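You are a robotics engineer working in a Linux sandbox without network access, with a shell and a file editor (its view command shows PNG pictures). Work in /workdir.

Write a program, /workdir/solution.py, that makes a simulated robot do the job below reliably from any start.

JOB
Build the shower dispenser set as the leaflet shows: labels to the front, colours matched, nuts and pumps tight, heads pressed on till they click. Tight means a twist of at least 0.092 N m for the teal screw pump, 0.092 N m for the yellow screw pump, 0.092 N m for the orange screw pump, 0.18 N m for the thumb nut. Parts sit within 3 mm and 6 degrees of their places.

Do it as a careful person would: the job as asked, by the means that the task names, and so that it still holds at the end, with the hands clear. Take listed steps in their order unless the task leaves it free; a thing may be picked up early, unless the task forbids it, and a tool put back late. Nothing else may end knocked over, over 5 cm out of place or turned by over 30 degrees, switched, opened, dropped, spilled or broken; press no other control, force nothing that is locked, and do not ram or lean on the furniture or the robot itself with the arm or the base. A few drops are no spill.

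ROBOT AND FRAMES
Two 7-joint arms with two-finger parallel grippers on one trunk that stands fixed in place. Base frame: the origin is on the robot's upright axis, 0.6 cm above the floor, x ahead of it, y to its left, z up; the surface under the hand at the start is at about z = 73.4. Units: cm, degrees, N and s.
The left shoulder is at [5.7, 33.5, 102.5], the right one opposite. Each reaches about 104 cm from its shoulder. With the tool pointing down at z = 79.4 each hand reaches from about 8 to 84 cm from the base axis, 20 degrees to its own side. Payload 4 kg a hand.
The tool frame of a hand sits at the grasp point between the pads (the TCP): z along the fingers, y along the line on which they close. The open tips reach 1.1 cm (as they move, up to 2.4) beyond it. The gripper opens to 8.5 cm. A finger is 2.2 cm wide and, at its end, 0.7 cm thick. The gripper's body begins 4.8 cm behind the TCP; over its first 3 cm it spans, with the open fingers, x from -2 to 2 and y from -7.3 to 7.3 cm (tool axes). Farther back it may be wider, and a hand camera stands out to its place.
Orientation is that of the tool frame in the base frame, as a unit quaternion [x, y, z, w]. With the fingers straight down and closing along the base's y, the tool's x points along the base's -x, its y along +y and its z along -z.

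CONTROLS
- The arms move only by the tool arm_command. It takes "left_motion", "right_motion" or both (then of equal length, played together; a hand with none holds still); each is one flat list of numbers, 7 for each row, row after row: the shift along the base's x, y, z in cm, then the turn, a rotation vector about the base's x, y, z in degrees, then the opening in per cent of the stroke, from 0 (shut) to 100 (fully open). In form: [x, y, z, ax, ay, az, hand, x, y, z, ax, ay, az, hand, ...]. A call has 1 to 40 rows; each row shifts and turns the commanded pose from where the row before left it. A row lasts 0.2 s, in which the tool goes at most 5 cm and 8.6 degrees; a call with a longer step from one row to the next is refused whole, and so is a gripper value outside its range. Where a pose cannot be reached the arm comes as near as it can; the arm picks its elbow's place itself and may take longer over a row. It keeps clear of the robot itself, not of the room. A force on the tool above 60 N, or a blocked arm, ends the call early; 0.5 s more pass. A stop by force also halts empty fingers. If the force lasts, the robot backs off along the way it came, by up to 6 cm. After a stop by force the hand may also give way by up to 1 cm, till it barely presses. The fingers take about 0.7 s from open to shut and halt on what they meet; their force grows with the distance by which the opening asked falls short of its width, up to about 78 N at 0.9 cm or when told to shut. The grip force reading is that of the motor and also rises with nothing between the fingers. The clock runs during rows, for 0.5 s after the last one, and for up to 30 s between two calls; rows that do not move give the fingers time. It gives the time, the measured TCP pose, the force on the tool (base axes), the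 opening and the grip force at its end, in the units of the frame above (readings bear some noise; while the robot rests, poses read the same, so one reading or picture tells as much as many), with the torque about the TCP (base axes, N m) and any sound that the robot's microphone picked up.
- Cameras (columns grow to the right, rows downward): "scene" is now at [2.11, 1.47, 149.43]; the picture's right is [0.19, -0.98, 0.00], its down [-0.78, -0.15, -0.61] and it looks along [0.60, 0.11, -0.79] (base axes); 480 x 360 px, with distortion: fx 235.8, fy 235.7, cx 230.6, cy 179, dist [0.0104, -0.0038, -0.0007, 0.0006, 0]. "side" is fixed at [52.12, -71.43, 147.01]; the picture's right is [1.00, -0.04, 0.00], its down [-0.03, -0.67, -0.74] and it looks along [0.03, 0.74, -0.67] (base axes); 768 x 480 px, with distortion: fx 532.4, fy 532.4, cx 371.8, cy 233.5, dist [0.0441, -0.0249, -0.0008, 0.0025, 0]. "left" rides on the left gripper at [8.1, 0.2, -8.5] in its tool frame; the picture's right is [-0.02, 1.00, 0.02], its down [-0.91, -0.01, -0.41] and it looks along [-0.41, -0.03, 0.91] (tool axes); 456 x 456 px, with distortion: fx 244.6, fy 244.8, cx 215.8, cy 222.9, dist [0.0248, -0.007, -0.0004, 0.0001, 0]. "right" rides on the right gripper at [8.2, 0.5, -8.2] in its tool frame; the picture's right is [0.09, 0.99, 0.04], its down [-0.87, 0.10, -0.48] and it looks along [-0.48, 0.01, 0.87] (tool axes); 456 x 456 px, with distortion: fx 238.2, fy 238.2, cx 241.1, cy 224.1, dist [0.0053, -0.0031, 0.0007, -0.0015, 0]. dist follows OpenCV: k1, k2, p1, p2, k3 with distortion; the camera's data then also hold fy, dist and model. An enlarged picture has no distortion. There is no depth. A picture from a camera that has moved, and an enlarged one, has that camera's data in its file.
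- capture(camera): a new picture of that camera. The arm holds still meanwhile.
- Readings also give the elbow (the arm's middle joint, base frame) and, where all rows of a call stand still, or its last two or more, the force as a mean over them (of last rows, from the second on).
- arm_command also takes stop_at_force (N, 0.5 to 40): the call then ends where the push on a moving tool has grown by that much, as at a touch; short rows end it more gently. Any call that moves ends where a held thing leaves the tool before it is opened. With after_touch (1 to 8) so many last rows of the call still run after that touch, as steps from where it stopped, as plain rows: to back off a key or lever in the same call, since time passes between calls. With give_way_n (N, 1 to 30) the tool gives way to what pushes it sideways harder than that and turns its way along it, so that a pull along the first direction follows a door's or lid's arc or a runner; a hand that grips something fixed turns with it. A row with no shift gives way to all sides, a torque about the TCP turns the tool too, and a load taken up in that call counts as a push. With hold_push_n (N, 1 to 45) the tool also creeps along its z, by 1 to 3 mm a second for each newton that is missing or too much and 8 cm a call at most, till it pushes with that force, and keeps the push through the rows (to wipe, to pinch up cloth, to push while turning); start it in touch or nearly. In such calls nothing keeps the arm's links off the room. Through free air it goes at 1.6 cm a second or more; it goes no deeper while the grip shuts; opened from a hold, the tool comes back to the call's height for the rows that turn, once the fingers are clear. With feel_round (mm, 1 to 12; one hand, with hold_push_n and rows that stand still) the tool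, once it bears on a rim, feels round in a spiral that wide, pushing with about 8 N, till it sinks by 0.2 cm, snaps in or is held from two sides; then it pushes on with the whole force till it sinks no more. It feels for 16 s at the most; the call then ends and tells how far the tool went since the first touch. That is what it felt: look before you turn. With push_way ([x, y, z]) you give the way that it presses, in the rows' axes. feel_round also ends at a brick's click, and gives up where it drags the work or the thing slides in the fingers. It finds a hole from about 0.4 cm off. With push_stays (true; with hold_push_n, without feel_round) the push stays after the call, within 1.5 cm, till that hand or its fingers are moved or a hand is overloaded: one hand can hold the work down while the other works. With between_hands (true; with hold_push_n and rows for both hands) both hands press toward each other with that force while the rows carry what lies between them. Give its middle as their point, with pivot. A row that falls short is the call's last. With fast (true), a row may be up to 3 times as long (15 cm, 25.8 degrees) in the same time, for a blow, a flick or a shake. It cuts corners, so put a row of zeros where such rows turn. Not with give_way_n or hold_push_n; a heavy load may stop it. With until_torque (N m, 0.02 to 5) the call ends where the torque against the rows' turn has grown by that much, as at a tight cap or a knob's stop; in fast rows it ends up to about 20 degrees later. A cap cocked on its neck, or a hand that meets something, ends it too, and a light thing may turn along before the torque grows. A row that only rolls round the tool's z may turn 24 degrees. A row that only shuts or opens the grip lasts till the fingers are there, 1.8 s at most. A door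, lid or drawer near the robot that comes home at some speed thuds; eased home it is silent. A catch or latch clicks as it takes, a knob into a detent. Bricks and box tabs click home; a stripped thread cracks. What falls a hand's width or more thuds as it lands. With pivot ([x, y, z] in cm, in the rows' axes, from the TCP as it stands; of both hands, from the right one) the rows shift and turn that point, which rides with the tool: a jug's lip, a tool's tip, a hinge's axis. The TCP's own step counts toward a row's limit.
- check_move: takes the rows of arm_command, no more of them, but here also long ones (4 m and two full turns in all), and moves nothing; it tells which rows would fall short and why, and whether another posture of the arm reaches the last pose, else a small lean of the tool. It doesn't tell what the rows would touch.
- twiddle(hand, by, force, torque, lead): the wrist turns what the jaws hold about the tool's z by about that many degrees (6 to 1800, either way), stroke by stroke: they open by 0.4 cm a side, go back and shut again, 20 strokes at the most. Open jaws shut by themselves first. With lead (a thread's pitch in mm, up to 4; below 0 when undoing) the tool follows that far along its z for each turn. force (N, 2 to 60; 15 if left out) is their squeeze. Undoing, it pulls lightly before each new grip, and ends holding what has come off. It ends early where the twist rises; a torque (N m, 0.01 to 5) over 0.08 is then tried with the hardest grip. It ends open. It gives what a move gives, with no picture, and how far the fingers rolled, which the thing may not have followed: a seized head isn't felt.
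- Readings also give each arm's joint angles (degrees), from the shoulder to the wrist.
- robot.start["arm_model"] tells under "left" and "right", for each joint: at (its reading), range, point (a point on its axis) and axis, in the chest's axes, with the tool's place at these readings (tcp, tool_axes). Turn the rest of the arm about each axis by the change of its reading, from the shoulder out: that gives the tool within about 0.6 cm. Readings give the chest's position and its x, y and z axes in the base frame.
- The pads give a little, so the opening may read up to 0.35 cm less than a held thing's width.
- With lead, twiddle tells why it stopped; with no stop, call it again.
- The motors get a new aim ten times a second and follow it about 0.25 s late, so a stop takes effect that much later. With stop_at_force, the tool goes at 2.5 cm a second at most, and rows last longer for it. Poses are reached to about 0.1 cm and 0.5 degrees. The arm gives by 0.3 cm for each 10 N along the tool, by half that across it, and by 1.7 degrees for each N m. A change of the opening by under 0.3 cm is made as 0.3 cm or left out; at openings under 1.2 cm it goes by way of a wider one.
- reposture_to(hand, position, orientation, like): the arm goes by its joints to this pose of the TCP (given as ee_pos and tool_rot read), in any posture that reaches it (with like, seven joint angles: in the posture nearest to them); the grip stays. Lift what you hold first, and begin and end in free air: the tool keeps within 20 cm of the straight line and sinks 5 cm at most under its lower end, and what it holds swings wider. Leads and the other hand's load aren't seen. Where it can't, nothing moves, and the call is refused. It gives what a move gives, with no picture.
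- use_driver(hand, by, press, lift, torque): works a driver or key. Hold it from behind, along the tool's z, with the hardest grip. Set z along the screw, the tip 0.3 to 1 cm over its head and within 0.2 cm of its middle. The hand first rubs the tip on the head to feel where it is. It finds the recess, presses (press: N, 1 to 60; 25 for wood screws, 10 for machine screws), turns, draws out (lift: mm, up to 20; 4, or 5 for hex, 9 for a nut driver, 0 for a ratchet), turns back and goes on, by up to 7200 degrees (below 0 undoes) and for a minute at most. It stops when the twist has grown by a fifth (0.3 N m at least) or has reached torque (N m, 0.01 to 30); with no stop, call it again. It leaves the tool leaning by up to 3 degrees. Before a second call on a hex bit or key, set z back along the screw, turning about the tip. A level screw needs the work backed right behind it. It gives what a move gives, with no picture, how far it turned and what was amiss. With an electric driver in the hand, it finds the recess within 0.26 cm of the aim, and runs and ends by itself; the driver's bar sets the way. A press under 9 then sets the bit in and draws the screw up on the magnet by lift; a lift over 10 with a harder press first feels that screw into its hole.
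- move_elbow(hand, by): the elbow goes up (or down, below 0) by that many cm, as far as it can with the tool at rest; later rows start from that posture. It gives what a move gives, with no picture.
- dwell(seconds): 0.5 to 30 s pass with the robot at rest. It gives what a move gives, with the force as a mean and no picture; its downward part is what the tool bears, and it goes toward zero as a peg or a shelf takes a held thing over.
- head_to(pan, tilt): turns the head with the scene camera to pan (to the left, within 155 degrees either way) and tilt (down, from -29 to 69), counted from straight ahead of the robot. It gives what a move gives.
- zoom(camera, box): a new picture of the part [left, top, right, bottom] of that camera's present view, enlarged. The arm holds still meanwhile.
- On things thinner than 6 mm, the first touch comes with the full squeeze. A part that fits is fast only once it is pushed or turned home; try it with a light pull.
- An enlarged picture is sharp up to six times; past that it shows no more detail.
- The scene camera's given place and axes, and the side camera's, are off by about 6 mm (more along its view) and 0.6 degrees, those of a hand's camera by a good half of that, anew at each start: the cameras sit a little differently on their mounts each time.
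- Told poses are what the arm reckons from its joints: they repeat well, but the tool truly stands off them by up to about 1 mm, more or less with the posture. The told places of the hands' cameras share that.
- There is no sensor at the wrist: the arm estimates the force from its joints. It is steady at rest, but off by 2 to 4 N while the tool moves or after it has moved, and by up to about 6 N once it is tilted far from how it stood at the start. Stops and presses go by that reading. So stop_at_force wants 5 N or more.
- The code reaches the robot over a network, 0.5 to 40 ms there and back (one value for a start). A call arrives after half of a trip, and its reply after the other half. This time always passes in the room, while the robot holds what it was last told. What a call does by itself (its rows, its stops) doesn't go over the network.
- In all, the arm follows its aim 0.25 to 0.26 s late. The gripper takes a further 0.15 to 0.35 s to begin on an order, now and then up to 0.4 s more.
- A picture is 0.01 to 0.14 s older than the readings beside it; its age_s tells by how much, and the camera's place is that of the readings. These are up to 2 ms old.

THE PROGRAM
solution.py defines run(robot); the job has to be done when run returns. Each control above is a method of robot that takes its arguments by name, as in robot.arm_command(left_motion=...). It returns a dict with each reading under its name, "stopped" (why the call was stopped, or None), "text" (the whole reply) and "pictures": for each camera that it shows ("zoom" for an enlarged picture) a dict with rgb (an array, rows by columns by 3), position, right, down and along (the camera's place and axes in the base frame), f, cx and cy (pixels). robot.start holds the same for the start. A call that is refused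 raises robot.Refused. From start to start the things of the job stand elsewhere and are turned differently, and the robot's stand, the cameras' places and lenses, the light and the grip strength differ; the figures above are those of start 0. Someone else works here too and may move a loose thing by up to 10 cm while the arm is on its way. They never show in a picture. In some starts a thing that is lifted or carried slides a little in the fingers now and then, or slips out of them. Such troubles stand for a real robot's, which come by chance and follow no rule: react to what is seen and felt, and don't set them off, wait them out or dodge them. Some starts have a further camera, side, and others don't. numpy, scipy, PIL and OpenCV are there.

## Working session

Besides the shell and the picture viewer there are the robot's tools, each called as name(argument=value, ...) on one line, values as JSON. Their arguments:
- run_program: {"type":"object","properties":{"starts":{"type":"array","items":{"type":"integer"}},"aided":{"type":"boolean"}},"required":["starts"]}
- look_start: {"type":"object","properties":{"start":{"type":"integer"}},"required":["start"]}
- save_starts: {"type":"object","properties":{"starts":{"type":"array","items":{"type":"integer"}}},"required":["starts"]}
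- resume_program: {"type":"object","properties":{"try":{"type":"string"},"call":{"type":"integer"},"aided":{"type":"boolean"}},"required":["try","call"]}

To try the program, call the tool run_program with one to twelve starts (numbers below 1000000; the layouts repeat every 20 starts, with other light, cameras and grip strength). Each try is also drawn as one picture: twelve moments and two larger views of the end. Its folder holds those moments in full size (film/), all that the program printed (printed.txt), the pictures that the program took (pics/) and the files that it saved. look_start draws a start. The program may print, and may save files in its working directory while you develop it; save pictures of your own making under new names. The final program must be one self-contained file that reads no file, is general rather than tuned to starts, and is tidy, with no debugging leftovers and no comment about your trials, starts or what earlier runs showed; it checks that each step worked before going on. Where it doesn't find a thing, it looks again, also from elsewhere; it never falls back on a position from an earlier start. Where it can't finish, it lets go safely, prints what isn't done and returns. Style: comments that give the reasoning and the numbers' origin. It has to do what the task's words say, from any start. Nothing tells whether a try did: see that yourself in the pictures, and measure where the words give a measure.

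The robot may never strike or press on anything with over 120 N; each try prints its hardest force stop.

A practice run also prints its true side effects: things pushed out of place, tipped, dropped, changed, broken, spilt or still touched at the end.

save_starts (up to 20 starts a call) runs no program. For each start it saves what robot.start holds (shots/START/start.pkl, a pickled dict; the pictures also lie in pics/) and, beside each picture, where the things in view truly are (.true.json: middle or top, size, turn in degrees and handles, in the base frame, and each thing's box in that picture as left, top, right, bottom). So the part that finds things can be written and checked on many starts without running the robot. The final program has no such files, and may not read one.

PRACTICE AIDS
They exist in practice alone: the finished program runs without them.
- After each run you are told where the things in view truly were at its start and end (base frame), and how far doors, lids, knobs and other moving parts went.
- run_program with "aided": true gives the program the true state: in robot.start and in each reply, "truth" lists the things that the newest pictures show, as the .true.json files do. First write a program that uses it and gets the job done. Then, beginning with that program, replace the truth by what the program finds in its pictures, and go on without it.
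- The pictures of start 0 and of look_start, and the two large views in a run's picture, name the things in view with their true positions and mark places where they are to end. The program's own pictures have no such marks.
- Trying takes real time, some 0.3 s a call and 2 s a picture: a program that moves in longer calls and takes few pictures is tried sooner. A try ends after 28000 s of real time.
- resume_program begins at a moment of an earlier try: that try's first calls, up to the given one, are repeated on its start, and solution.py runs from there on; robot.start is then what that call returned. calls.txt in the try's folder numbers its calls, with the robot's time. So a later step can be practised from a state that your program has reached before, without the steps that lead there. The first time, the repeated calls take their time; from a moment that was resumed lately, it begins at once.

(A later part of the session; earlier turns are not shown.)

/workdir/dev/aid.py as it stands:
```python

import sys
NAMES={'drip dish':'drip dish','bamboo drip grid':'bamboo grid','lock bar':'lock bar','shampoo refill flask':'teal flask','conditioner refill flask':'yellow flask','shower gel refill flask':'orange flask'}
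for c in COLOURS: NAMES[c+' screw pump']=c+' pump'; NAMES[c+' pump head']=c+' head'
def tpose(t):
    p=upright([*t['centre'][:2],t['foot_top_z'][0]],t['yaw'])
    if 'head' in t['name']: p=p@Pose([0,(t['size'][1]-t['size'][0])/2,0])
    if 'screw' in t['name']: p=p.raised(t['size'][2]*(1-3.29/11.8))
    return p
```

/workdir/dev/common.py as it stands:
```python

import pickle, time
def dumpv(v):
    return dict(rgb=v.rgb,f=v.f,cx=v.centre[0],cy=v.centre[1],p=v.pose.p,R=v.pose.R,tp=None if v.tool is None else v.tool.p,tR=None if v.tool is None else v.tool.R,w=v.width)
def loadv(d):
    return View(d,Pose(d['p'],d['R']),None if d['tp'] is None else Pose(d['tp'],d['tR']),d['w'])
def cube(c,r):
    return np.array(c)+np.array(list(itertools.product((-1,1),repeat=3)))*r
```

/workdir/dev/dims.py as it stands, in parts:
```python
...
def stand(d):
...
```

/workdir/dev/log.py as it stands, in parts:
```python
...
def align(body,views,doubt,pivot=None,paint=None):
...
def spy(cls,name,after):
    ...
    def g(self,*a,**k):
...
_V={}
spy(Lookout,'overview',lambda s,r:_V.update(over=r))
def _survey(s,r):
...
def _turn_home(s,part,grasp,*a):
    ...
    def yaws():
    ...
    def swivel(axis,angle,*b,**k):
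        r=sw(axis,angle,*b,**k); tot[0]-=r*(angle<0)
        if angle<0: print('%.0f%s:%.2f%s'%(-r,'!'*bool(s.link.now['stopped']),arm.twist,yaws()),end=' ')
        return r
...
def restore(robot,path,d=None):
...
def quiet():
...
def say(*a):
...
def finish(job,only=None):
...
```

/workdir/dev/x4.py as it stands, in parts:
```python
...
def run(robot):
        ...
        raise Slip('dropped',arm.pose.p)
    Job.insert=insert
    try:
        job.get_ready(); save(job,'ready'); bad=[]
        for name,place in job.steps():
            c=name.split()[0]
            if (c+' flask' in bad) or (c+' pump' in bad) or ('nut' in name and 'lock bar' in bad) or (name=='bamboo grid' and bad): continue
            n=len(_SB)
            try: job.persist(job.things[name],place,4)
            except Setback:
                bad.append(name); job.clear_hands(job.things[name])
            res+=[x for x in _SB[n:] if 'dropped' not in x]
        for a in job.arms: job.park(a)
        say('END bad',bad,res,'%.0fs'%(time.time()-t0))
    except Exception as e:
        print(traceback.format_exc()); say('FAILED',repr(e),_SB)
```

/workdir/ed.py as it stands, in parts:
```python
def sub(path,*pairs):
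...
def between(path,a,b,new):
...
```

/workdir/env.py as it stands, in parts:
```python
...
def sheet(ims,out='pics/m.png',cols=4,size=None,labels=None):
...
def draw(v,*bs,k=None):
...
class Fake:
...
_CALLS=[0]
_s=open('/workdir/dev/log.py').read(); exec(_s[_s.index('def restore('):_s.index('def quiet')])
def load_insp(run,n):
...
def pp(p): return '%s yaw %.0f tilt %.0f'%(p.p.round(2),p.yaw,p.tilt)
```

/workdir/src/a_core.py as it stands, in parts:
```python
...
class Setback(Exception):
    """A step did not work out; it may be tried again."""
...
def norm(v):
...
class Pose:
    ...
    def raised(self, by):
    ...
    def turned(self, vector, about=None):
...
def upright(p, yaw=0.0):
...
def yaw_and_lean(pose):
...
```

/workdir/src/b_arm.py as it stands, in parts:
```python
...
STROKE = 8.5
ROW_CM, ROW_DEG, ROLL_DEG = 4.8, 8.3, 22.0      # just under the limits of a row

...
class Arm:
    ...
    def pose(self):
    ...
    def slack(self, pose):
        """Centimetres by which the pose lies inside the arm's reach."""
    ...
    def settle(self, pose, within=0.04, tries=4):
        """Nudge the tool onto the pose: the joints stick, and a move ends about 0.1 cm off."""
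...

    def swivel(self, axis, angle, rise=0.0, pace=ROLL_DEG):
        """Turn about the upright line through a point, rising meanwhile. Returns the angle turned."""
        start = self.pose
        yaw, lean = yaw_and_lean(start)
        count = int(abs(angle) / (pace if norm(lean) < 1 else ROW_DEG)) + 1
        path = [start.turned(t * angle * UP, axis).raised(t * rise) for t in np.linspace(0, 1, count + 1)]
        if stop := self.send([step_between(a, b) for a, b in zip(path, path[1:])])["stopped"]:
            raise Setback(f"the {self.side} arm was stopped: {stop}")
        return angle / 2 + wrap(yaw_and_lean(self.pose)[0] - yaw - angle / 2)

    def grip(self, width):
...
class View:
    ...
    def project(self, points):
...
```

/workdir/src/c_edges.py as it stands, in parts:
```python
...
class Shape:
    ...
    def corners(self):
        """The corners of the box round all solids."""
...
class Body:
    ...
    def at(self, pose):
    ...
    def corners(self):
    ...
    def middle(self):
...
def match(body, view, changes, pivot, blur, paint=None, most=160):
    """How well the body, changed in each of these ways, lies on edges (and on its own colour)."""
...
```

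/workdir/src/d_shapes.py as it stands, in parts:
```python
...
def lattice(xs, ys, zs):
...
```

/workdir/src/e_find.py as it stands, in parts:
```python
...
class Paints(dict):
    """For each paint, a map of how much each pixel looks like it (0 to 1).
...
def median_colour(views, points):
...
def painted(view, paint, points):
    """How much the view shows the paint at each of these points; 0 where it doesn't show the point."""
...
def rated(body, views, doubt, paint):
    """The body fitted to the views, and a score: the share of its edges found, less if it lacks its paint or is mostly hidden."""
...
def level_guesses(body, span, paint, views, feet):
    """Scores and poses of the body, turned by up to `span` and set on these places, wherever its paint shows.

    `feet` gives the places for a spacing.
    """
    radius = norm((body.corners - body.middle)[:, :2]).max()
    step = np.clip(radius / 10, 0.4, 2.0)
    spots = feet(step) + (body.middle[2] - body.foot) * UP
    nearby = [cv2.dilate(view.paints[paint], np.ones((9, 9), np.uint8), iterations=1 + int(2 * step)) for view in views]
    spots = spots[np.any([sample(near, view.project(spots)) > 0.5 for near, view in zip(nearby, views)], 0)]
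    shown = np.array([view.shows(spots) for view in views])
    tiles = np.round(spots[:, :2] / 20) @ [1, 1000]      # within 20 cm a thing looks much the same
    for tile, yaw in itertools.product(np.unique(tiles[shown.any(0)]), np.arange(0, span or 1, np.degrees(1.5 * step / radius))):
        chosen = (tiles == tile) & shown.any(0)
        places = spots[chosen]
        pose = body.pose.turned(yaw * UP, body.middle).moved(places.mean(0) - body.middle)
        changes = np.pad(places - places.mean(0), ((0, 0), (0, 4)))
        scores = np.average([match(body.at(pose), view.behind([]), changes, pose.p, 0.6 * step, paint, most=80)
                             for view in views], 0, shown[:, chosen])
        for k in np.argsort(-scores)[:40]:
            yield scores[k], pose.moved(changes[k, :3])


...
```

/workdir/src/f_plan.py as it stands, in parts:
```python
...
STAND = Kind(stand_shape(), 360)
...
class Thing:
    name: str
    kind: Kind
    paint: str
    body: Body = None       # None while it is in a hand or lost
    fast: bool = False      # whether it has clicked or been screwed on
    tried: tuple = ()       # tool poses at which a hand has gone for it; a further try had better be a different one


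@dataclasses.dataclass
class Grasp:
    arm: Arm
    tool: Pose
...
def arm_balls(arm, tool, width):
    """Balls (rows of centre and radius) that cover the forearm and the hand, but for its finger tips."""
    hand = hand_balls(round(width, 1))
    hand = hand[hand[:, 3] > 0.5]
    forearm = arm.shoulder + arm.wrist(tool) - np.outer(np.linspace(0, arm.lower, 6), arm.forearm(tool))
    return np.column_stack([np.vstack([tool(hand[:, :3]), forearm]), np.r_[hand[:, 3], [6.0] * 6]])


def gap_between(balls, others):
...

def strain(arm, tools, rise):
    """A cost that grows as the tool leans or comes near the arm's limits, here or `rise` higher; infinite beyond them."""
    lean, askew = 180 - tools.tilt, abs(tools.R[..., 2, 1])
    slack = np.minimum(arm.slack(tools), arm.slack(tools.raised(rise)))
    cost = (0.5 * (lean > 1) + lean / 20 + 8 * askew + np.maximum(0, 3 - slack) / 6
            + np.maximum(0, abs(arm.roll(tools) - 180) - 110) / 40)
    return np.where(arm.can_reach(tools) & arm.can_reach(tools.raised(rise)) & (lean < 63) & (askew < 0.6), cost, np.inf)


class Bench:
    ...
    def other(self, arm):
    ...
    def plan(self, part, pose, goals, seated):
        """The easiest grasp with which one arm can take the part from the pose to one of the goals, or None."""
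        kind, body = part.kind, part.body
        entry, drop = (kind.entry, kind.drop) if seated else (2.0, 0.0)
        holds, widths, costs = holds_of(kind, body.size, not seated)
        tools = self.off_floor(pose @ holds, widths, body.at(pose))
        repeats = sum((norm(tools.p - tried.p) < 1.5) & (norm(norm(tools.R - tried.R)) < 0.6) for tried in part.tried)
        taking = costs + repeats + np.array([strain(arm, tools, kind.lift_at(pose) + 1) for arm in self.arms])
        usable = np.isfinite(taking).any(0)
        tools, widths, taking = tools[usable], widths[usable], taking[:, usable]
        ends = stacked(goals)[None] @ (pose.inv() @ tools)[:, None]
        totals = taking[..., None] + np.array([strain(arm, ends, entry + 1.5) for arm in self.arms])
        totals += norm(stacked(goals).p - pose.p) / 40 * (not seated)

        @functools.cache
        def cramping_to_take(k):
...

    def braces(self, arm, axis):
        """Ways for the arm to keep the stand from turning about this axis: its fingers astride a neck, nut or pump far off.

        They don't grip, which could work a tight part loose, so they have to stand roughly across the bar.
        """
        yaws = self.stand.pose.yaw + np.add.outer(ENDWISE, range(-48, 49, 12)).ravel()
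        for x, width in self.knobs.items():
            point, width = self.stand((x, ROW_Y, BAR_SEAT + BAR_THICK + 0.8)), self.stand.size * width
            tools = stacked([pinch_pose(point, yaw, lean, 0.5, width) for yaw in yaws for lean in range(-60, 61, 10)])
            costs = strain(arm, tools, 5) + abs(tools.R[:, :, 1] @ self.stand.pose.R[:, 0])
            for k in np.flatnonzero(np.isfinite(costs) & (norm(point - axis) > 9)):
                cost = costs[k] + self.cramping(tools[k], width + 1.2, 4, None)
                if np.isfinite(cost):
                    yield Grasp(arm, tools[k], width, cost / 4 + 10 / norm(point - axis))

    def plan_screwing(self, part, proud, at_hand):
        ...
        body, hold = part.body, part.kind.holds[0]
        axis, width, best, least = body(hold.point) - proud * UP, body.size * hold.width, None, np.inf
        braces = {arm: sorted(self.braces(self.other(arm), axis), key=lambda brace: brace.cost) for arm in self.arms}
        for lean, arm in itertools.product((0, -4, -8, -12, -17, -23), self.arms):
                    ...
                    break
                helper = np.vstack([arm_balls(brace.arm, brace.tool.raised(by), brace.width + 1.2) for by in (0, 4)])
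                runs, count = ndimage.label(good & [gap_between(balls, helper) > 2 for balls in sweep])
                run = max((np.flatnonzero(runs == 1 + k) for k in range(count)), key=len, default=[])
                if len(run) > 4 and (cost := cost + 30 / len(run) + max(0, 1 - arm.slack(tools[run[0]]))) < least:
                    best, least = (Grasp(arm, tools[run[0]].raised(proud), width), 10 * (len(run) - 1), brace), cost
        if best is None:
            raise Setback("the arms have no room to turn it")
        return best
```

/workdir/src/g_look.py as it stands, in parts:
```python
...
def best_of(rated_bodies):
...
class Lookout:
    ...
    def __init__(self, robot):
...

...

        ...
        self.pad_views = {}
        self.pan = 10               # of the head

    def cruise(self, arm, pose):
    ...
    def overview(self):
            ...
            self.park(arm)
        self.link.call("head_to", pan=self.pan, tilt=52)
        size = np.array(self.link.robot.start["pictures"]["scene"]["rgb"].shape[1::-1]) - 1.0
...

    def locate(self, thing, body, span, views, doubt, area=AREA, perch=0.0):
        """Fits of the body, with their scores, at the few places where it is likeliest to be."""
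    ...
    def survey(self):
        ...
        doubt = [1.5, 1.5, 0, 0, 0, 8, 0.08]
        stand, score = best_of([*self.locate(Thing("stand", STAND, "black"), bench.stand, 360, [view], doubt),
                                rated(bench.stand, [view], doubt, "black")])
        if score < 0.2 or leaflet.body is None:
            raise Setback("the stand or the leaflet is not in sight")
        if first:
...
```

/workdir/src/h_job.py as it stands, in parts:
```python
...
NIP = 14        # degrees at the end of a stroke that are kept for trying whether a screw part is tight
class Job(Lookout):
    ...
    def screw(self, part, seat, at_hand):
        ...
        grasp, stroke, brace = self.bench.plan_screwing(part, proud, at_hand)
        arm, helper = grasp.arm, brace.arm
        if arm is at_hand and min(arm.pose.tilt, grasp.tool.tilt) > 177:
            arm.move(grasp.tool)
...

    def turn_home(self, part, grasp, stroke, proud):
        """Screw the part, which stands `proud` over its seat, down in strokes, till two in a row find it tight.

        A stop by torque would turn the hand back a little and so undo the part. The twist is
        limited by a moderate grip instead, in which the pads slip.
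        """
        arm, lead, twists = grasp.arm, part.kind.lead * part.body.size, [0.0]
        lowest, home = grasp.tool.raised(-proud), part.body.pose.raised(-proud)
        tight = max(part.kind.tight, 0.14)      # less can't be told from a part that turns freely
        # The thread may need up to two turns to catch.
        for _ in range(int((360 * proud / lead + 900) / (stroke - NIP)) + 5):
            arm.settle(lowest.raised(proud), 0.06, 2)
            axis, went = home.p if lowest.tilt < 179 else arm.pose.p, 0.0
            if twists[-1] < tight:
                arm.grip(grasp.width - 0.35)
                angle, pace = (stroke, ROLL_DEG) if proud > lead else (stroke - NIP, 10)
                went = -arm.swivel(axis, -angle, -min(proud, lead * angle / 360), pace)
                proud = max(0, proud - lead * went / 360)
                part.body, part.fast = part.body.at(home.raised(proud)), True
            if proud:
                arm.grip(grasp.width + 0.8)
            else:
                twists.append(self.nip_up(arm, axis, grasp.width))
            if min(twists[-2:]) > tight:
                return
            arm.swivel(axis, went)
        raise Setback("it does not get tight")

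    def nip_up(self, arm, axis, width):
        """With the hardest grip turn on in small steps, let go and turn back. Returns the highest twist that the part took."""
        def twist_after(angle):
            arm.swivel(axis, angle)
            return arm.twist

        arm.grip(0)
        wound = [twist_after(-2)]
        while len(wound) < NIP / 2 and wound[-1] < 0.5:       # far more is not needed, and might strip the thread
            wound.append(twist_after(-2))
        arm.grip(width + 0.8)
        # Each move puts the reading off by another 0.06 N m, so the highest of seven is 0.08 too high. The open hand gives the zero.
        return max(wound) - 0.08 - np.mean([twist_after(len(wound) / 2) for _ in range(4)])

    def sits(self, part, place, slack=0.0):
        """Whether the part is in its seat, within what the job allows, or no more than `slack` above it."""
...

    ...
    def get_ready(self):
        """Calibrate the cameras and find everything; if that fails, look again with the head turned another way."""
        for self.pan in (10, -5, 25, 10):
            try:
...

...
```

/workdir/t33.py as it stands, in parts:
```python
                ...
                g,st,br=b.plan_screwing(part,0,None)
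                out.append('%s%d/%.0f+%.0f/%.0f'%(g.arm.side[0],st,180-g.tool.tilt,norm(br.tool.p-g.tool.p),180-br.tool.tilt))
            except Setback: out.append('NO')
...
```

```bash
cd /workdir && cat ed.py && python - <<'E'
from ed import *
sub('src/b_arm.py' if 'ROLL_DEG = ' in open('src/b_arm.py').read() else 'src/a_core.py','ROW_CM, ROW_DEG, ROLL_DEG = 4.8, 8.3, 22.0      #','ROW_CM, ROW_DEG = 4.8, 8.3      #')
sub('src/b_arm.py','''rise=0.0, pace=ROLL_DEG):''','''rise=0.0):''',
'''        start = self.pose
        yaw, lean = yaw_and_lean(start)
        count = int(abs(angle) / (pace if norm(lean) < 1 else ROW_DEG)) + 1
''','''        start, yaw, count = self.pose, yaw_and_lean(self.pose)[0], int(abs(angle) / ROW_DEG) + 1
''')
sub('src/f_plan.py','''a further try had better be a different one
''','''a further try had better be a different one

    def repeats(self, tools):
        """How often each of these tool poses has been tried, to within 1.5 cm and 25 degrees."""
        return sum((norm(tools.p - tried.p) < 1.5) & (norm(norm(tools.R - tried.R)) < 0.6) for tried in self.tried)
''',
'''        repeats = sum((norm(tools.p - tried.p) < 1.5) & (norm(norm(tools.R - tried.R)) < 0.6) for tried in part.tried)
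        taking = costs + repeats +''','''        taking = costs + part.repeats(tools) +''',
'''that cover the forearm and the hand, but for its finger tips."""''','''that cover the forearm and the hand, but for its finger tips.

    The forearm is 12 cm thick. It is taken as twice that at the elbow, whose place the arm picks itself.
    """''',
'np.r_[hand[:, 3], [6.0] * 6]','np.r_[hand[:, 3], np.linspace(6.5, 12.5, 6)]',
'def braces(self, arm, axis):','def braces(self, arm, part):',
'keep the stand from turning about this axis: its','keep the stand from turning with the part: its',
'''            costs = strain(arm, tools, 5) + abs(tools.R[:, :, 1] @ self.stand.pose.R[:, 0])
            for k in np.flatnonzero(np.isfinite(costs) & (norm(point - axis) > 9)):''',
'''            costs = strain(arm, tools, 5) + abs(tools.R[:, :, 1] @ self.stand.pose.R[:, 0]) + 6 * part.repeats(tools)
            lever = norm(point - part.body.pose.p)
            for k in np.flatnonzero(np.isfinite(costs) & (lever > 9)):''',
'10 / norm(point - axis))','10 / lever)',
'self.braces(self.other(arm), axis)','self.braces(self.other(arm), part)',
'''brace.width + 1.2) for by in (0, 4)])
                runs, count = ndimage.label(good & [gap_between(balls, helper) > 2 for balls in sweep])
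                run = max((np.flatnonzero(runs == 1 + k) for k in range(count)), key=len, default=[])
                if len(run) > 4 and (cost := cost + 30 / len(run) + max(0, 1 - arm.slack(tools[run[0]]))) < least:
                    best, least = (Grasp(arm, tools[run[0]].raised(proud), width), 10 * (len(run) - 1), brace), cost
''','''brace.width + 1.2) for by in (0, 6)])
                gaps = np.array([gap_between(balls, helper) for balls in sweep])
                for gap, risk in ((5, 0), (2, 1.5), (0, 5)):
                    run = longest_run(good & (gaps > gap))
                    if len(run) > 4 and (total := cost + risk + 30 / len(run) + max(0, 1 - arm.slack(tools[run[0]]))) < least:
                        best, least = (Grasp(arm, tools[run[0]].raised(proud), width), 10 * (len(run) - 1), brace), total
''',
'''def strain(arm, tools, rise):''','''def longest_run(flags):
    """The indices of the longest unbroken run of true flags."""
    runs, count = ndimage.label(flags)
    return max((np.flatnonzero(runs == 1 + k) for k in range(count)), key=len, default=[])


def strain(arm, tools, rise):''')
between('src/h_job.py','    def turn_home(','    def sits(','''    def turn_home(self, part, grasp, stroke, proud):
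        """Screw the part, which stands `proud` over its seat, down in strokes, till it is surely tight."""
        arm, lead, twists = grasp.arm, part.kind.lead * part.body.size, [0.0]
        lowest, home = grasp.tool.raised(-proud), part.body.pose.raised(-proud)
        tight = max(part.kind.tight, 0.14)      # less can't be told from a part that turns freely
        to_go = 360 * proud / lead + 1000       # the thread may need up to two turns to catch
        while to_go > 0:
            arm.settle(lowest.raised(proud), 0.06, 2)
            axis, went = home.p if lowest.tilt < 179 else arm.pose.p, 0.0
            # The height is known to 0.15 cm: till then the part cannot be home.
            far = proud > lead * stroke / 360 + 0.15
            if twists[-1] < tight:
                arm.grip(grasp.width - 0.35)
                went = -arm.swivel(axis, -stroke, -lead * stroke / 360) if far else self.wind(arm, axis, stroke - NIP, lead, proud)
                proud = max(0, proud - lead * went / 360)
                part.body, part.fast = part.body.at(home.raised(proud)), True
            if far or (proud and went > stroke - 2 * NIP):
                arm.grip(grasp.width + 0.8)
            else:
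                twists.append(self.nip_up(arm, axis, grasp.width))
            # One measurement is good to 0.06 N m: it has to be three times that over the mark, or come twice.
            if twists[-1] > tight + 0.18 or min(twists[-2:]) > tight:
                return
            arm.swivel(axis, went)
            to_go -= went + NIP
        raise Setback("it does not get tight")

    def wind(self, arm, axis, angle, lead, proud):
        """Turn in short steps till the twist rises, following the thread down by `proud` at most. Returns the angle turned.

        Between slipping pads the part would roll sideways and take the stand along. A stop by torque
        is no help: it turns the hand back a little, and so undoes the part.
        """
        went, twists = 0.0, [arm.twist] * 2
        while went < angle - 4 and twists[-1] < np.median(twists[-6:-1]) + 0.18:
            step = min(16, angle - went)
            went -= arm.swivel(axis, -step, -lead * step / 360 * (lead * went / 360 < proud))
            twists.append(arm.twist)
        return went

    def nip_up(self, arm, axis, width):
        """With the hardest grip turn on in small steps, let go and turn back. Returns the highest twist that the part took."""
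        def twist_after(angle):
            arm.swivel(axis, angle)
            return arm.twist

        arm.grip(0)
        wound = [twist_after(-2)]
        while len(wound) < NIP / 2 and wound[-1] < 0.5:       # far more is not needed, and might strip the thread
            wound.append(twist_after(-2))
        held = abs(arm.width - width) < 0.35
        arm.grip(width + 0.8)
        if not held:
            raise Setback("it has slid out from between the pads")
        # Each move puts the reading off by another 0.06 N m, so the highest of seven is 0.08 too high. The open hand gives the zero.
        return max(wound) - 0.08 - np.mean([twist_after(len(wound) / 2) for _ in range(4)])

''')
sub('t33.py',"""out.append('%s%d/%.0f+%.0f/%.0f'%(g.arm.side[0],st,180-g.tool.tilt,norm(br.tool.p-g.tool.p),180-br.tool.tilt))""","""out.append('%s%d/%.0f+%.0f/%.0f g%.0f'%(g.arm.side[0],st,180-g.tool.tilt,norm(br.tool.p-g.tool.p),180-br.tool.tilt,gap_between(arm_balls(g.arm,g.tool,3),arm_balls(br.arm,br.tool.raised(6),3))))""")
E
grep -n "ROLL_DEG" src/*; (python t33.py 0,1,2,3,4,5,6,7,8,9,20,21,22,23,24,25 > /tmp/a.txt &  python t33.py 10,11,12,13,14,15,16,17,18,19 > /tmp/b.txt; wait); cat /tmp/a.txt /tmp/b.txt
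```

```text
def sub(path,*pairs):
    path='/workdir/'+path
    s=open(path).read()
    for a,b in zip(pairs[::2],pairs[1::2]):
        assert s.count(a)==1,(path,a,s.count(a))
        s=s.replace(a,b)
    open(path,'w').write(s)
def between(path,a,b,new):
    path='/workdir/'+path
    s=open(path).read()
    assert s.count(a)==1,(path,a,s.count(a))
    i=s.index(a); j=s.index(b,i+1) if b else len(s)
    open(path,'w').write(s[:i]+new+s[j:])
0 [64. 10.] 15 r90/0+11/30 g3 l130/4+22/40 g5 r100/23+16/10 g3 l140/0+13/60 g5 l260/0+18/40 g6 8s
1 [49.  5.] 8 r260/0+19/40 g7 l260/0+24/30 g5 r260/0+19/50 g6 l220/0+13/40 g6 l260/0+19/30 g5 7s
2 [55.  2.] 82 r260/0+18/20 g10 l260/0+22/0 g10 r260/0+18/20 g10 l150/0+13/60 g9 l260/0+18/20 g12 7s
3 [58. -5.] -64 l260/0+18/20 g12 r260/0+22/0 g8 l260/0+18/20 g12 r160/0+12/40 g5 r260/0+18/20 g8 6s
4 [61. 13.] 163 l110/4+17/50 g3 l260/0+23/20 g4 l260/0+20/60 g6 l250/0+14/60 g6 l120/12+18/20 g2 7s
5 [59.  7.] 123 r260/0+17/20 g8 l260/0+22/0 g9 r260/0+17/20 g7 r160/0+13/60 g6 l260/0+17/20 g12 6s
6 [48.  9.] -91 l260/0+18/20 g13 r260/0+23/0 g11 l260/0+18/20 g13 l140/0+13/40 g9 r260/0+18/20 g11 7s
7 [66. 22.] -71 l260/0+18/40 g12 l220/0+20/60 g0 l260/0+18/40 g13 l260/0+13/60 g8 r40/23+17/0 g8 4s
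8 [50. 13.] 16 r260/0+18/60 g8 l260/0+22/20 g5 r260/0+18/60 g7 l220/0+12/50 g5 l260/0+18/30 g7 6s
9 [57. -5.] -93 l260/0+19/10 g11 r260/0+24/0 g11 l260/0+19/10 g11 l140/0+13/30 g8 r260/0+19/10 g9 6s
20 [56.  8.] -18 l260/0+18/60 g10 l260/0+23/60 g7 l130/0+13/60 g6 l120/0+13/60 g5 l260/0+19/60 g6 7s
21 [44. -8.] -18 l260/0+19/20 g7 r260/0+24/20 g7 l260/0+19/30 g6 r200/0+12/30 g5 r260/0+19/20 g6 6s
22 [44. -8.] 152 r260/0+18/20 g6 l260/0+22/10 g7 r260/0+18/20 g5 r210/0+13/60 g5 l260/0+18/30 g7 6s
23 [44. 25.] 147 r260/0+18/20 g8 l260/0+22/0 g9 r190/0+18/10 g5 l260/0+13/60 g8 l260/0+18/20 g12 6s
24 [56.  8.] 10 r260/0+19/50 g6 l260/0+25/40 g6 r90/0+14/50 g5 l220/0+13/40 g6 l260/0+19/40 g5 6s
25 [68. 25.] -166 l100/12+18/50 g7 l260/12+20/60 g2 l250/0+18/40 g7 l260/0+12/50 g2 r50/23+17/20 g6 4s
10 [45. -1.] -15 l260/0+18/30 g6 r260/0+22/20 g7 l260/0+18/30 g6 r110/0+12/30 g5 r260/0+17/20 g6 7s
11 [51. 13.] -93 l260/0+18/20 g12 r260/0+22/0 g10 l260/0+18/20 g12 l140/0+12/40 g8 r260/0+18/20 g10 7s
12 [62.  8.] -93 l260/0+17/20 g12 r260/0+21/0 g9 l260/0+17/20 g12 l150/0+13/60 g8 r260/0+17/20 g10 5s
13 [50.  5.] -101 l260/0+19/10 g11 r260/0+24/0 g11 l260/0+19/10 g11 l150/0+13/30 g8 r260/0+19/10 g11 6s
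14 [47.  5.] -99 l260/0+19/20 g13 r260/0+23/0 g11 l260/0+19/20 g13 l140/0+13/30 g8 r260/0+19/10 g11 6s
15 [52. 21.] -70 l260/0+18/20 g12 r260/0+22/0 g10 l260/0+18/20 g12 l140/0+13/50 g9 r120/4+18/10 g6 5s
16 [54.  0.] 7 r260/0+18/60 g10 l260/0+23/30 g6 r260/0+18/30 g4 l220/0+12/50 g5 l260/0+18/30 g6 6s
17 [62.  4.] 179 l70/17+19/30 g5 r260/0+23/40 g4 l260/0+20/60 g6 l250/0+13/40 g3 l120/17+18/20 g3 8s
18 [61. 23.] -7 l80/0+17/40 g3 l260/0+25/60 g7 l80/0+17/40 g3 l250/0+13/60 g6 l260/0+20/60 g8 4s
19 [59. 14.] 87 r260/0+19/20 g11 l260/0+23/0 g10 r260/0+19/20 g11 l160/0+13/40 g8 l260/0+19/20 g13 6s
```

```bash
cd /workdir && cat > dev/xr.py <<'E'
def run(robot):
    import glob
    quiet()
    for f in sorted(glob.glob('/workdir/runs/0[2-9]*/state_*.pkl'),reverse=True):
        n=pickle.load(open(f,'rb'))['now']
        if abs(n['t']-robot.start['t'])<3 and norm(np.subtract(n['left_joint angles'],robot.start['left_joint angles']))<3 and norm(np.subtract(n['right_joint angles'],robot.start['right_joint angles']))<3: break
    else: return say('no state',robot.start['t'])
    say('resume',f); job=restore(robot,f)
    if '_sb' in f:
        first=[1]; ins=Job.install
        def once(s,*a):
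            if first: first.pop(); raise Setback('resumed')
            return ins(s,*a)
        Job.install=once
    finish(job)
E
python - <<'E'
from ed import *
sub('dev/log.py',"spy(Lookout,'overview',lambda s,r:_V.update(over=r))","spy(Lookout,'overview',lambda s,r:(_V.update(over=r),pickle.dump(dumpv(r),open('lastover.pkl','wb'))))")
sub('dev/x4.py',"place,4)","place)")
E
./mk xr; grep "saved" runs/029_start124/log.txt runs/029_start138/log.txt | grep "nut\|bar"
```

```text
runs/029_start124/log.txt:== saved lock_bar call 199 t 322.5
runs/029_start124/log.txt:== saved first_thumb_nut call 335 t 569.2
runs/029_start124/log.txt:== saved second_thumb_nut call 433 t 742.8
runs/029_start138/log.txt:== saved lock_bar call 222 t 371.8
runs/029_start138/log.txt:== saved first_thumb_nut call 465 t 686.5
```

resume_program(try="029_start137", call=995)

```text
start 137: the program ran to its end; ended at 1877 s after 66 calls; force stops 0; side effects: none; picture: runs/030_start137/film.png
truly, at the start (base frame, cm): dispenser stand middle [61.5, 3.5, 80.9], turned 179.0 degrees; shampoo refill flask middle [40.4, 30.2, 80.6], turned -17.0 degrees; conditioner refill flask middle [64.5, 26.7, 80.6], turned -116.0 degrees; shower gel refill flask middle [40.9, 40.7, 80.6], turned -147.0 degrees; lock bar middle [51.4, 43.6, 76.4], turned -74.0 degrees; drip dish middle [43.2, -4.2, 75.5], turned 98.0 degrees; bamboo drip grid middle [43.1, 19.3, 75.5], turned 158.0 degrees; thumb nut middle [47.9, -20.9, 75.4], turned -98.0 degrees; thumb nut middle [40.4, -24.3, 75.4], turned -65.0 degrees; teal screw pump middle [68.7, -24.3, 82.5], turned -38.0 degrees; yellow screw pump middle [70.7, -11.3, 82.5], turned 38.0 degrees; orange screw pump middle [69.7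, -17.8, 82.5], turned 129.0 degrees; teal pump head middle [56.7, -13.6, 75.8], turned -82.0 degrees; yellow pump head middle [56.6, -28.6, 75.8], turned 78.0 degrees; orange pump head middle [57.8, -21.1, 75.8], turned -28.0 degrees; pump rack middle [69.7, -17.8, 80.0], turned -99.0 degrees
truly, at the end (base frame, cm): dispenser stand middle [59.0, 2.5, 80.9], turned 144.0 degrees; shampoo refill flask middle [62.6, -3.9, 81.6], turned 144.0 degrees; conditioner refill flask middle [57.3, 0.1, 81.6], turned 144.0 degrees; shower gel refill flask middle [51.9, 3.9, 81.6], turned 144.0 degrees; lock bar middle [57.3, 0.0, 85.6], turned 144.0 degrees; drip dish middle [60.9, 5.0, 76.5], turned 144.0 degrees; bamboo drip grid middle [61.0, 5.0, 76.9], turned 144.0 degrees; thumb nut middle [47.7, 7.0, 86.5], turned -74.0 degrees; thumb nut middle [66.8, -6.9, 86.5], turned -98.0 degrees; teal screw pump middle [62.6, -3.9, 83.2], turned -26.0 degrees; yellow screw pump middle [57.3, 0.1, 83.2], turned 52.0 degrees; orange screw pump middle [51.9, 3.9, 83.2], turned -37.0 degrees; teal pump head middle [52.0, -14.9, 75.8], turned -87.0 degrees; yellow pump head middle [56.6, -28.6, 75.8], turned 78.0 degrees; orange pump head middle [57.8, -21.1, 75.8], turned -28.0 degrees; lock bar rest middle [51.6, 43.2, 75.5], turned -96.0 degrees
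resume /workdir/runs/029_start137/state_sb1.pkl
FAILED Setback('the orange pump could not be fitted') []
```

```bash
cd /workdir; cat > t36.py <<'E'
from env import *
cases=[('runs/029_start137/state_sb1.pkl','runs/030_start137/lastover.pkl')]
for r,k,o in (('029_start124',1,1),('029_start138',1,1),('029_start130',1,1),('029_start127',3,3),('024_start118',1,1)):
    cases.append((f'runs/{r}/state_sb{k}.pkl',sorted(glob.glob(f'runs/{r}/over*.pkl'))[o]))
ims=[]
for f,o in cases:
    job=restore(Fake(),f); b=job.bench; v=loadv(pickle.load(open(o,'rb')))
    v.paints=Paints(v.rgb, median_colour([v], lattice(range(45, 80, 2), range(-25, 50, 2), [b.table])))
    true=b.stand.at(upright([59,2.5,b.table],144)) if '137' in f else b.stand
    body,sc=rated(true,[v],[1.5,1.5,0,0,0,8,0.08],'black')
    print(f,pp(body.pose),'score %.2f colour %.2f halo %.2f share %.2f'%(sc,painted(v,'black',body(body.shape.core)).mean(),painted(v,'black',body(body.shape.halo)).mean(),align(body,[v],[1,1,0,0,0,2,0])[1]),'match',match(body,v,np.zeros((1,7)),body.pose.p,0.8,'black',80),match(body,v,np.zeros((1,7)),body.pose.p,0.8,None,80))
    t=time.time();r=job.locate(Thing("stand", STAND, "black"), b.stand, 360, [v], [1.5,1.5,0,0,0,8,0.08])
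    print('   ',[(pp(x.pose),round(s,2)) for x,s in sorted(r,key=lambda x:-x[1])[:3]],'%.0fs'%(time.time()-t))
    c=v.project(body.pose.p).astype(int); ims.append(draw(v,body)[max(c[1]-170,0):c[1]+130,c[0]-150:c[0]+150])
sheet(ims,cols=3)
E
python t36.py
```

```text
runs/029_start137/state_sb1.pkl [59.51  3.8  74.82] yaw 144 tilt 0 score 0.44 colour 0.72 halo 0.02 share 0.52 match [0.641] [0.585]
    [('[58.58  1.9  74.82] yaw 135 tilt 0', np.float64(0.16)), ('[ 30.   -35.56  74.82] yaw 95 tilt 0', np.float64(0.12)), ('[ 29.74 -36.66  74.82] yaw 95 tilt 0', np.float64(0.11))] 35s
runs/029_start124/state_sb1.pkl [61.21 13.08 74.38] yaw 162 tilt 0 score 0.36 colour 0.66 halo 0.00 share 0.44 match [0.635] [0.607]
    [('[60.91 11.45 74.38] yaw 155 tilt 0', np.float64(0.18)), ('[61.54 12.11 74.38] yaw -17 tilt 0', np.float64(0.15)), ('[62.02 11.7  74.38] yaw 175 tilt 0', np.float64(0.14))] 26s
runs/029_start138/state_sb1.pkl [60.51 22.7  73.9 ] yaw -7 tilt 0 score 0.47 colour 0.75 halo 0.00 share 0.54 match [0.699] [0.647]
    [('[60.51 22.7  73.9 ] yaw -7 tilt 0', np.float64(0.47)), ('[60.53 22.71 73.9 ] yaw -7 tilt 0', np.float64(0.47)), ('[60.51 22.7  73.9 ] yaw -7 tilt 0', np.float64(0.46))] 23s
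runs/029_start130/state_sb1.pkl [45.1  -1.28 73.36] yaw -16 tilt 0 score 0.57 colour 0.90 halo 0.00 share 0.60 match [0.79] [0.679]
    [('[45.1  -1.28 73.36] yaw -16 tilt 0', np.float64(0.57)), ('[45.1  -1.28 73.36] yaw -16 tilt 0', np.float64(0.57)), ('[44.76 -2.02 73.36] yaw -20 tilt 0', np.float64(0.25))] 23s
runs/029_start127/state_sb3.pkl [65.5  22.77 73.7 ] yaw -72 tilt 0 score 0.58 colour 1.00 halo 0.12 share 0.58 match [0.701] [0.519]
    [('[65.5  22.77 73.7 ] yaw -72 tilt 0', np.float64(0.58)), ('[65.51 22.77 73.7 ] yaw -72 tilt 0', np.float64(0.58)), ('[64.63 22.13 73.7 ] yaw 105 tilt 0', np.float64(0.19))] 45s
runs/024_start118/state_sb1.pkl [60.55 22.67 73.81] yaw -8 tilt 0 score 0.55 colour 0.78 halo 0.00 share 0.62 match [0.688] [0.598]
    [('[60.55 22.67 73.81] yaw -8 tilt 0', np.float64(0.55)), ('[60.09 21.33 73.81] yaw -14 tilt 0', np.float64(0.24)), ('[59.5  17.9  73.81] yaw 171 tilt 0', np.float64(0.17))] 30s
```

View /workdir/pics/m.png

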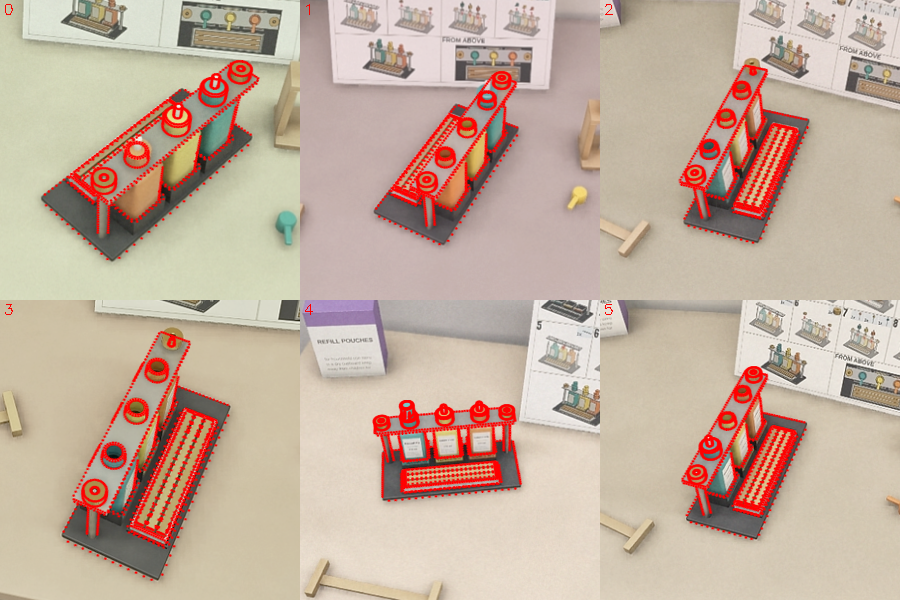

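```bash
cd /workdir && python - <<'E'
from ed import *
sub('src/e_find.py','''    nearby = [cv2.dilate(view.paints[paint], np.ones((9, 9), np.uint8), iterations=1 + int(2 * step)) for view in views]
''','''    reach = 1 + int(2 * step + (body.corners[:, 2].max() - body.middle[2]) / 2)      # its upper parts may hide its middle
    nearby = [cv2.dilate(view.paints[paint], np.ones((9, 9), np.uint8), iterations=reach) for view in views]
''')
E
python t36.py | grep "^ "; cat t19.py
```

```text
    [('[59.51  3.8  74.82] yaw 144 tilt 0', np.float64(0.44)), ('[ 30.4  -38.39  74.82] yaw 96 tilt 0', np.float64(0.11)), ('[59.52  3.44 74.82] yaw -36 tilt 0', np.float64(0.1))] 35s
    [('[61.07 13.14 74.38] yaw 163 tilt 0', np.float64(0.37)), ('[60.57 10.84 74.38] yaw 150 tilt 0', np.float64(0.16)), ('[61.49 12.03 74.38] yaw -17 tilt 0', np.float64(0.14))] 25s
    [('[60.53 22.71 73.9 ] yaw -7 tilt 0', np.float64(0.47)), ('[60.51 22.7  73.9 ] yaw -7 tilt 0', np.float64(0.46)), ('[60.96 21.09 73.9 ] yaw -11 tilt 0', np.float64(0.18))] 26s
    [('[45.1  -1.28 73.36] yaw -16 tilt 0', np.float64(0.57)), ('[44.76 -2.02 73.36] yaw -20 tilt 0', np.float64(0.25)), ('[45.4  -0.56 73.36] yaw -12 tilt 0', np.float64(0.24))] 24s
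    [('[65.5  22.77 73.7 ] yaw -72 tilt 0', np.float64(0.58)), ('[65.51 22.77 73.7 ] yaw -72 tilt 0', np.float64(0.58)), ('[65.66 22.91 73.7 ] yaw 109 tilt 0', np.float64(0.2))] 43s
    [('[60.55 22.67 73.81] yaw -8 tilt 0', np.float64(0.55)), ('[60.57 22.71 73.81] yaw -8 tilt 0', np.float64(0.52)), ('[60.09 21.33 73.81] yaw -14 tilt 0', np.float64(0.24))] 33s
from env import *
exec(open('dev/aid.py').read())
for f in sorted(glob.glob('runs/008*/cap*.pkl')):
    d=pickle.load(open(f,'rb')); V=mosaic([loadv(x) for x in d['over']]); s=f.split('start')[1].split('/')[0]
    T=list({(t['name'],tuple(t['centre'])):t for t in d['truth']}.values())
    st=[t for t in T if 'stand' in t['name']][0]; size=st['size'][0]/25.14; z=st['foot_top_z'][0]
    r=Fake(); r.start=pickle.load(open(f'shots/{s}/start.pkl','rb')); job=Job(r); b=job.bench
    b.table=z; b.stand=Body(STAND.shape,tpose(st),size)
    V.paints=Paints(V.rgb, median_colour([V], lattice(range(45, 80, 2), range(-25, 50, 2), [z])))
    seen,_=align(b.stand,[V],[2.5,2.5,1.5,0,0,2,0]); V.pose=b.stand.pose@seen.pose.inv()@V.pose
    lf=job.things['leaflet']; board = Body(LEAFLET.shape, upright(z * UP, -150) @ Pose(R=turn((59, 0, 0))), 1.07)
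    lf.body,lq=best_of(job.locate(lf, board, 120, [V], [3, 3, 0, 0, 0, 8, 0.09]))
    sb,sq=best_of(job.locate(Thing("stand", STAND, "black"), Body(STAND.shape, Pose(74 * UP), 1.02), 360, [V], [1.5, 1.5, 0, 0, 0, 8, 0.08]))
    print('leaflet %.2f stand %.2f e%.1f %.0f'%(lq,sq,norm(sb.pose.p-b.stand.pose.p),wrap(sb.pose.yaw-b.stand.pose.yaw)),end=' | ')
    sc={}; ll=job.locate_lying
    def spy(t,v,fallen):
        r=ll(t,v,fallen); sc.setdefault(t.name,[]).append(sorted({round(float(x[1]),2) for x in r if norm(x[0].pose.p-best_of(r)[0].pose.p)>2 or x[1]==best_of(r)[1]})[::-1][:2]); return r
    job.locate_lying=spy; t0=time.process_time()
    job.take_stock(V,b.things[1:],True); out=[]
    for th in b.things[2:]:
        c=[tpose(t) for t in T if NAMES.get(t['name'])==th.name or (t['name']=='thumb nut' and 'nut' in th.name)]
        e=min([norm(p.p-th.body.pose.p) for p in c],default=-1) if th.body else 99
        if e>0.6 or 'nut' in th.name or sc[th.name][0][0]<0.45: out.append('%s e%.1f %s'%(th.name,e,sc[th.name]))
    print(s,'; '.join(out),'%.0fs'%(time.process_time()-t0),flush=True)
```

```bash
cd /workdir && python - <<'E'
from ed import *
sub('src/g_look.py','''        stand, score = best_of([*self.locate(Thing("stand", STAND, "black"), bench.stand, 360, [view], doubt),
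                                rated(bench.stand, [view], doubt, "black")])
        if score < 0.2 or leaflet.body is None:
''','''        stand, score = rated(bench.stand, [view], doubt, "black")
        if first or score < 0.35:
            stand, score = best_of([(stand, score), *self.locate(Thing("stand", STAND, "black"), bench.stand, 360, [view], doubt)])
        if score < 0.2 or leaflet.body is None:
            self.pans.append(self.pans.pop(0))
''','''        self.pan = 10               # of the head
''','''        self.pans = [10, -5, 25]    # of the head: the next is taken when the stand is not seen at the first
''','pan=self.pan,','pan=self.pans[0],')
sub('src/h_job.py','''        """Calibrate the cameras and find everything; if that fails, look again with the head turned another way."""
        for self.pan in (10, -5, 25, 10):''','''        """Calibrate the cameras and find everything."""
        for _ in range(4):''',
'''        arm, helper = grasp.arm, brace.arm
''','''        arm, helper, part.tried = grasp.arm, brace.arm, (*part.tried, brace.tool)
''')
sub('dev/log.py',"""        if angle<0: print('%.0f%s:%.2f%s'%(-r,'!'*bool(s.link.now['stopped']),arm.twist,yaws()),end=' ')""","""        if angle<0: print('%s%.0f'%('%.0f:'%-r if r<-18 else '',100*arm.twist),end=' ')""")
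E
./mk x1
```

```text
(no output)
```

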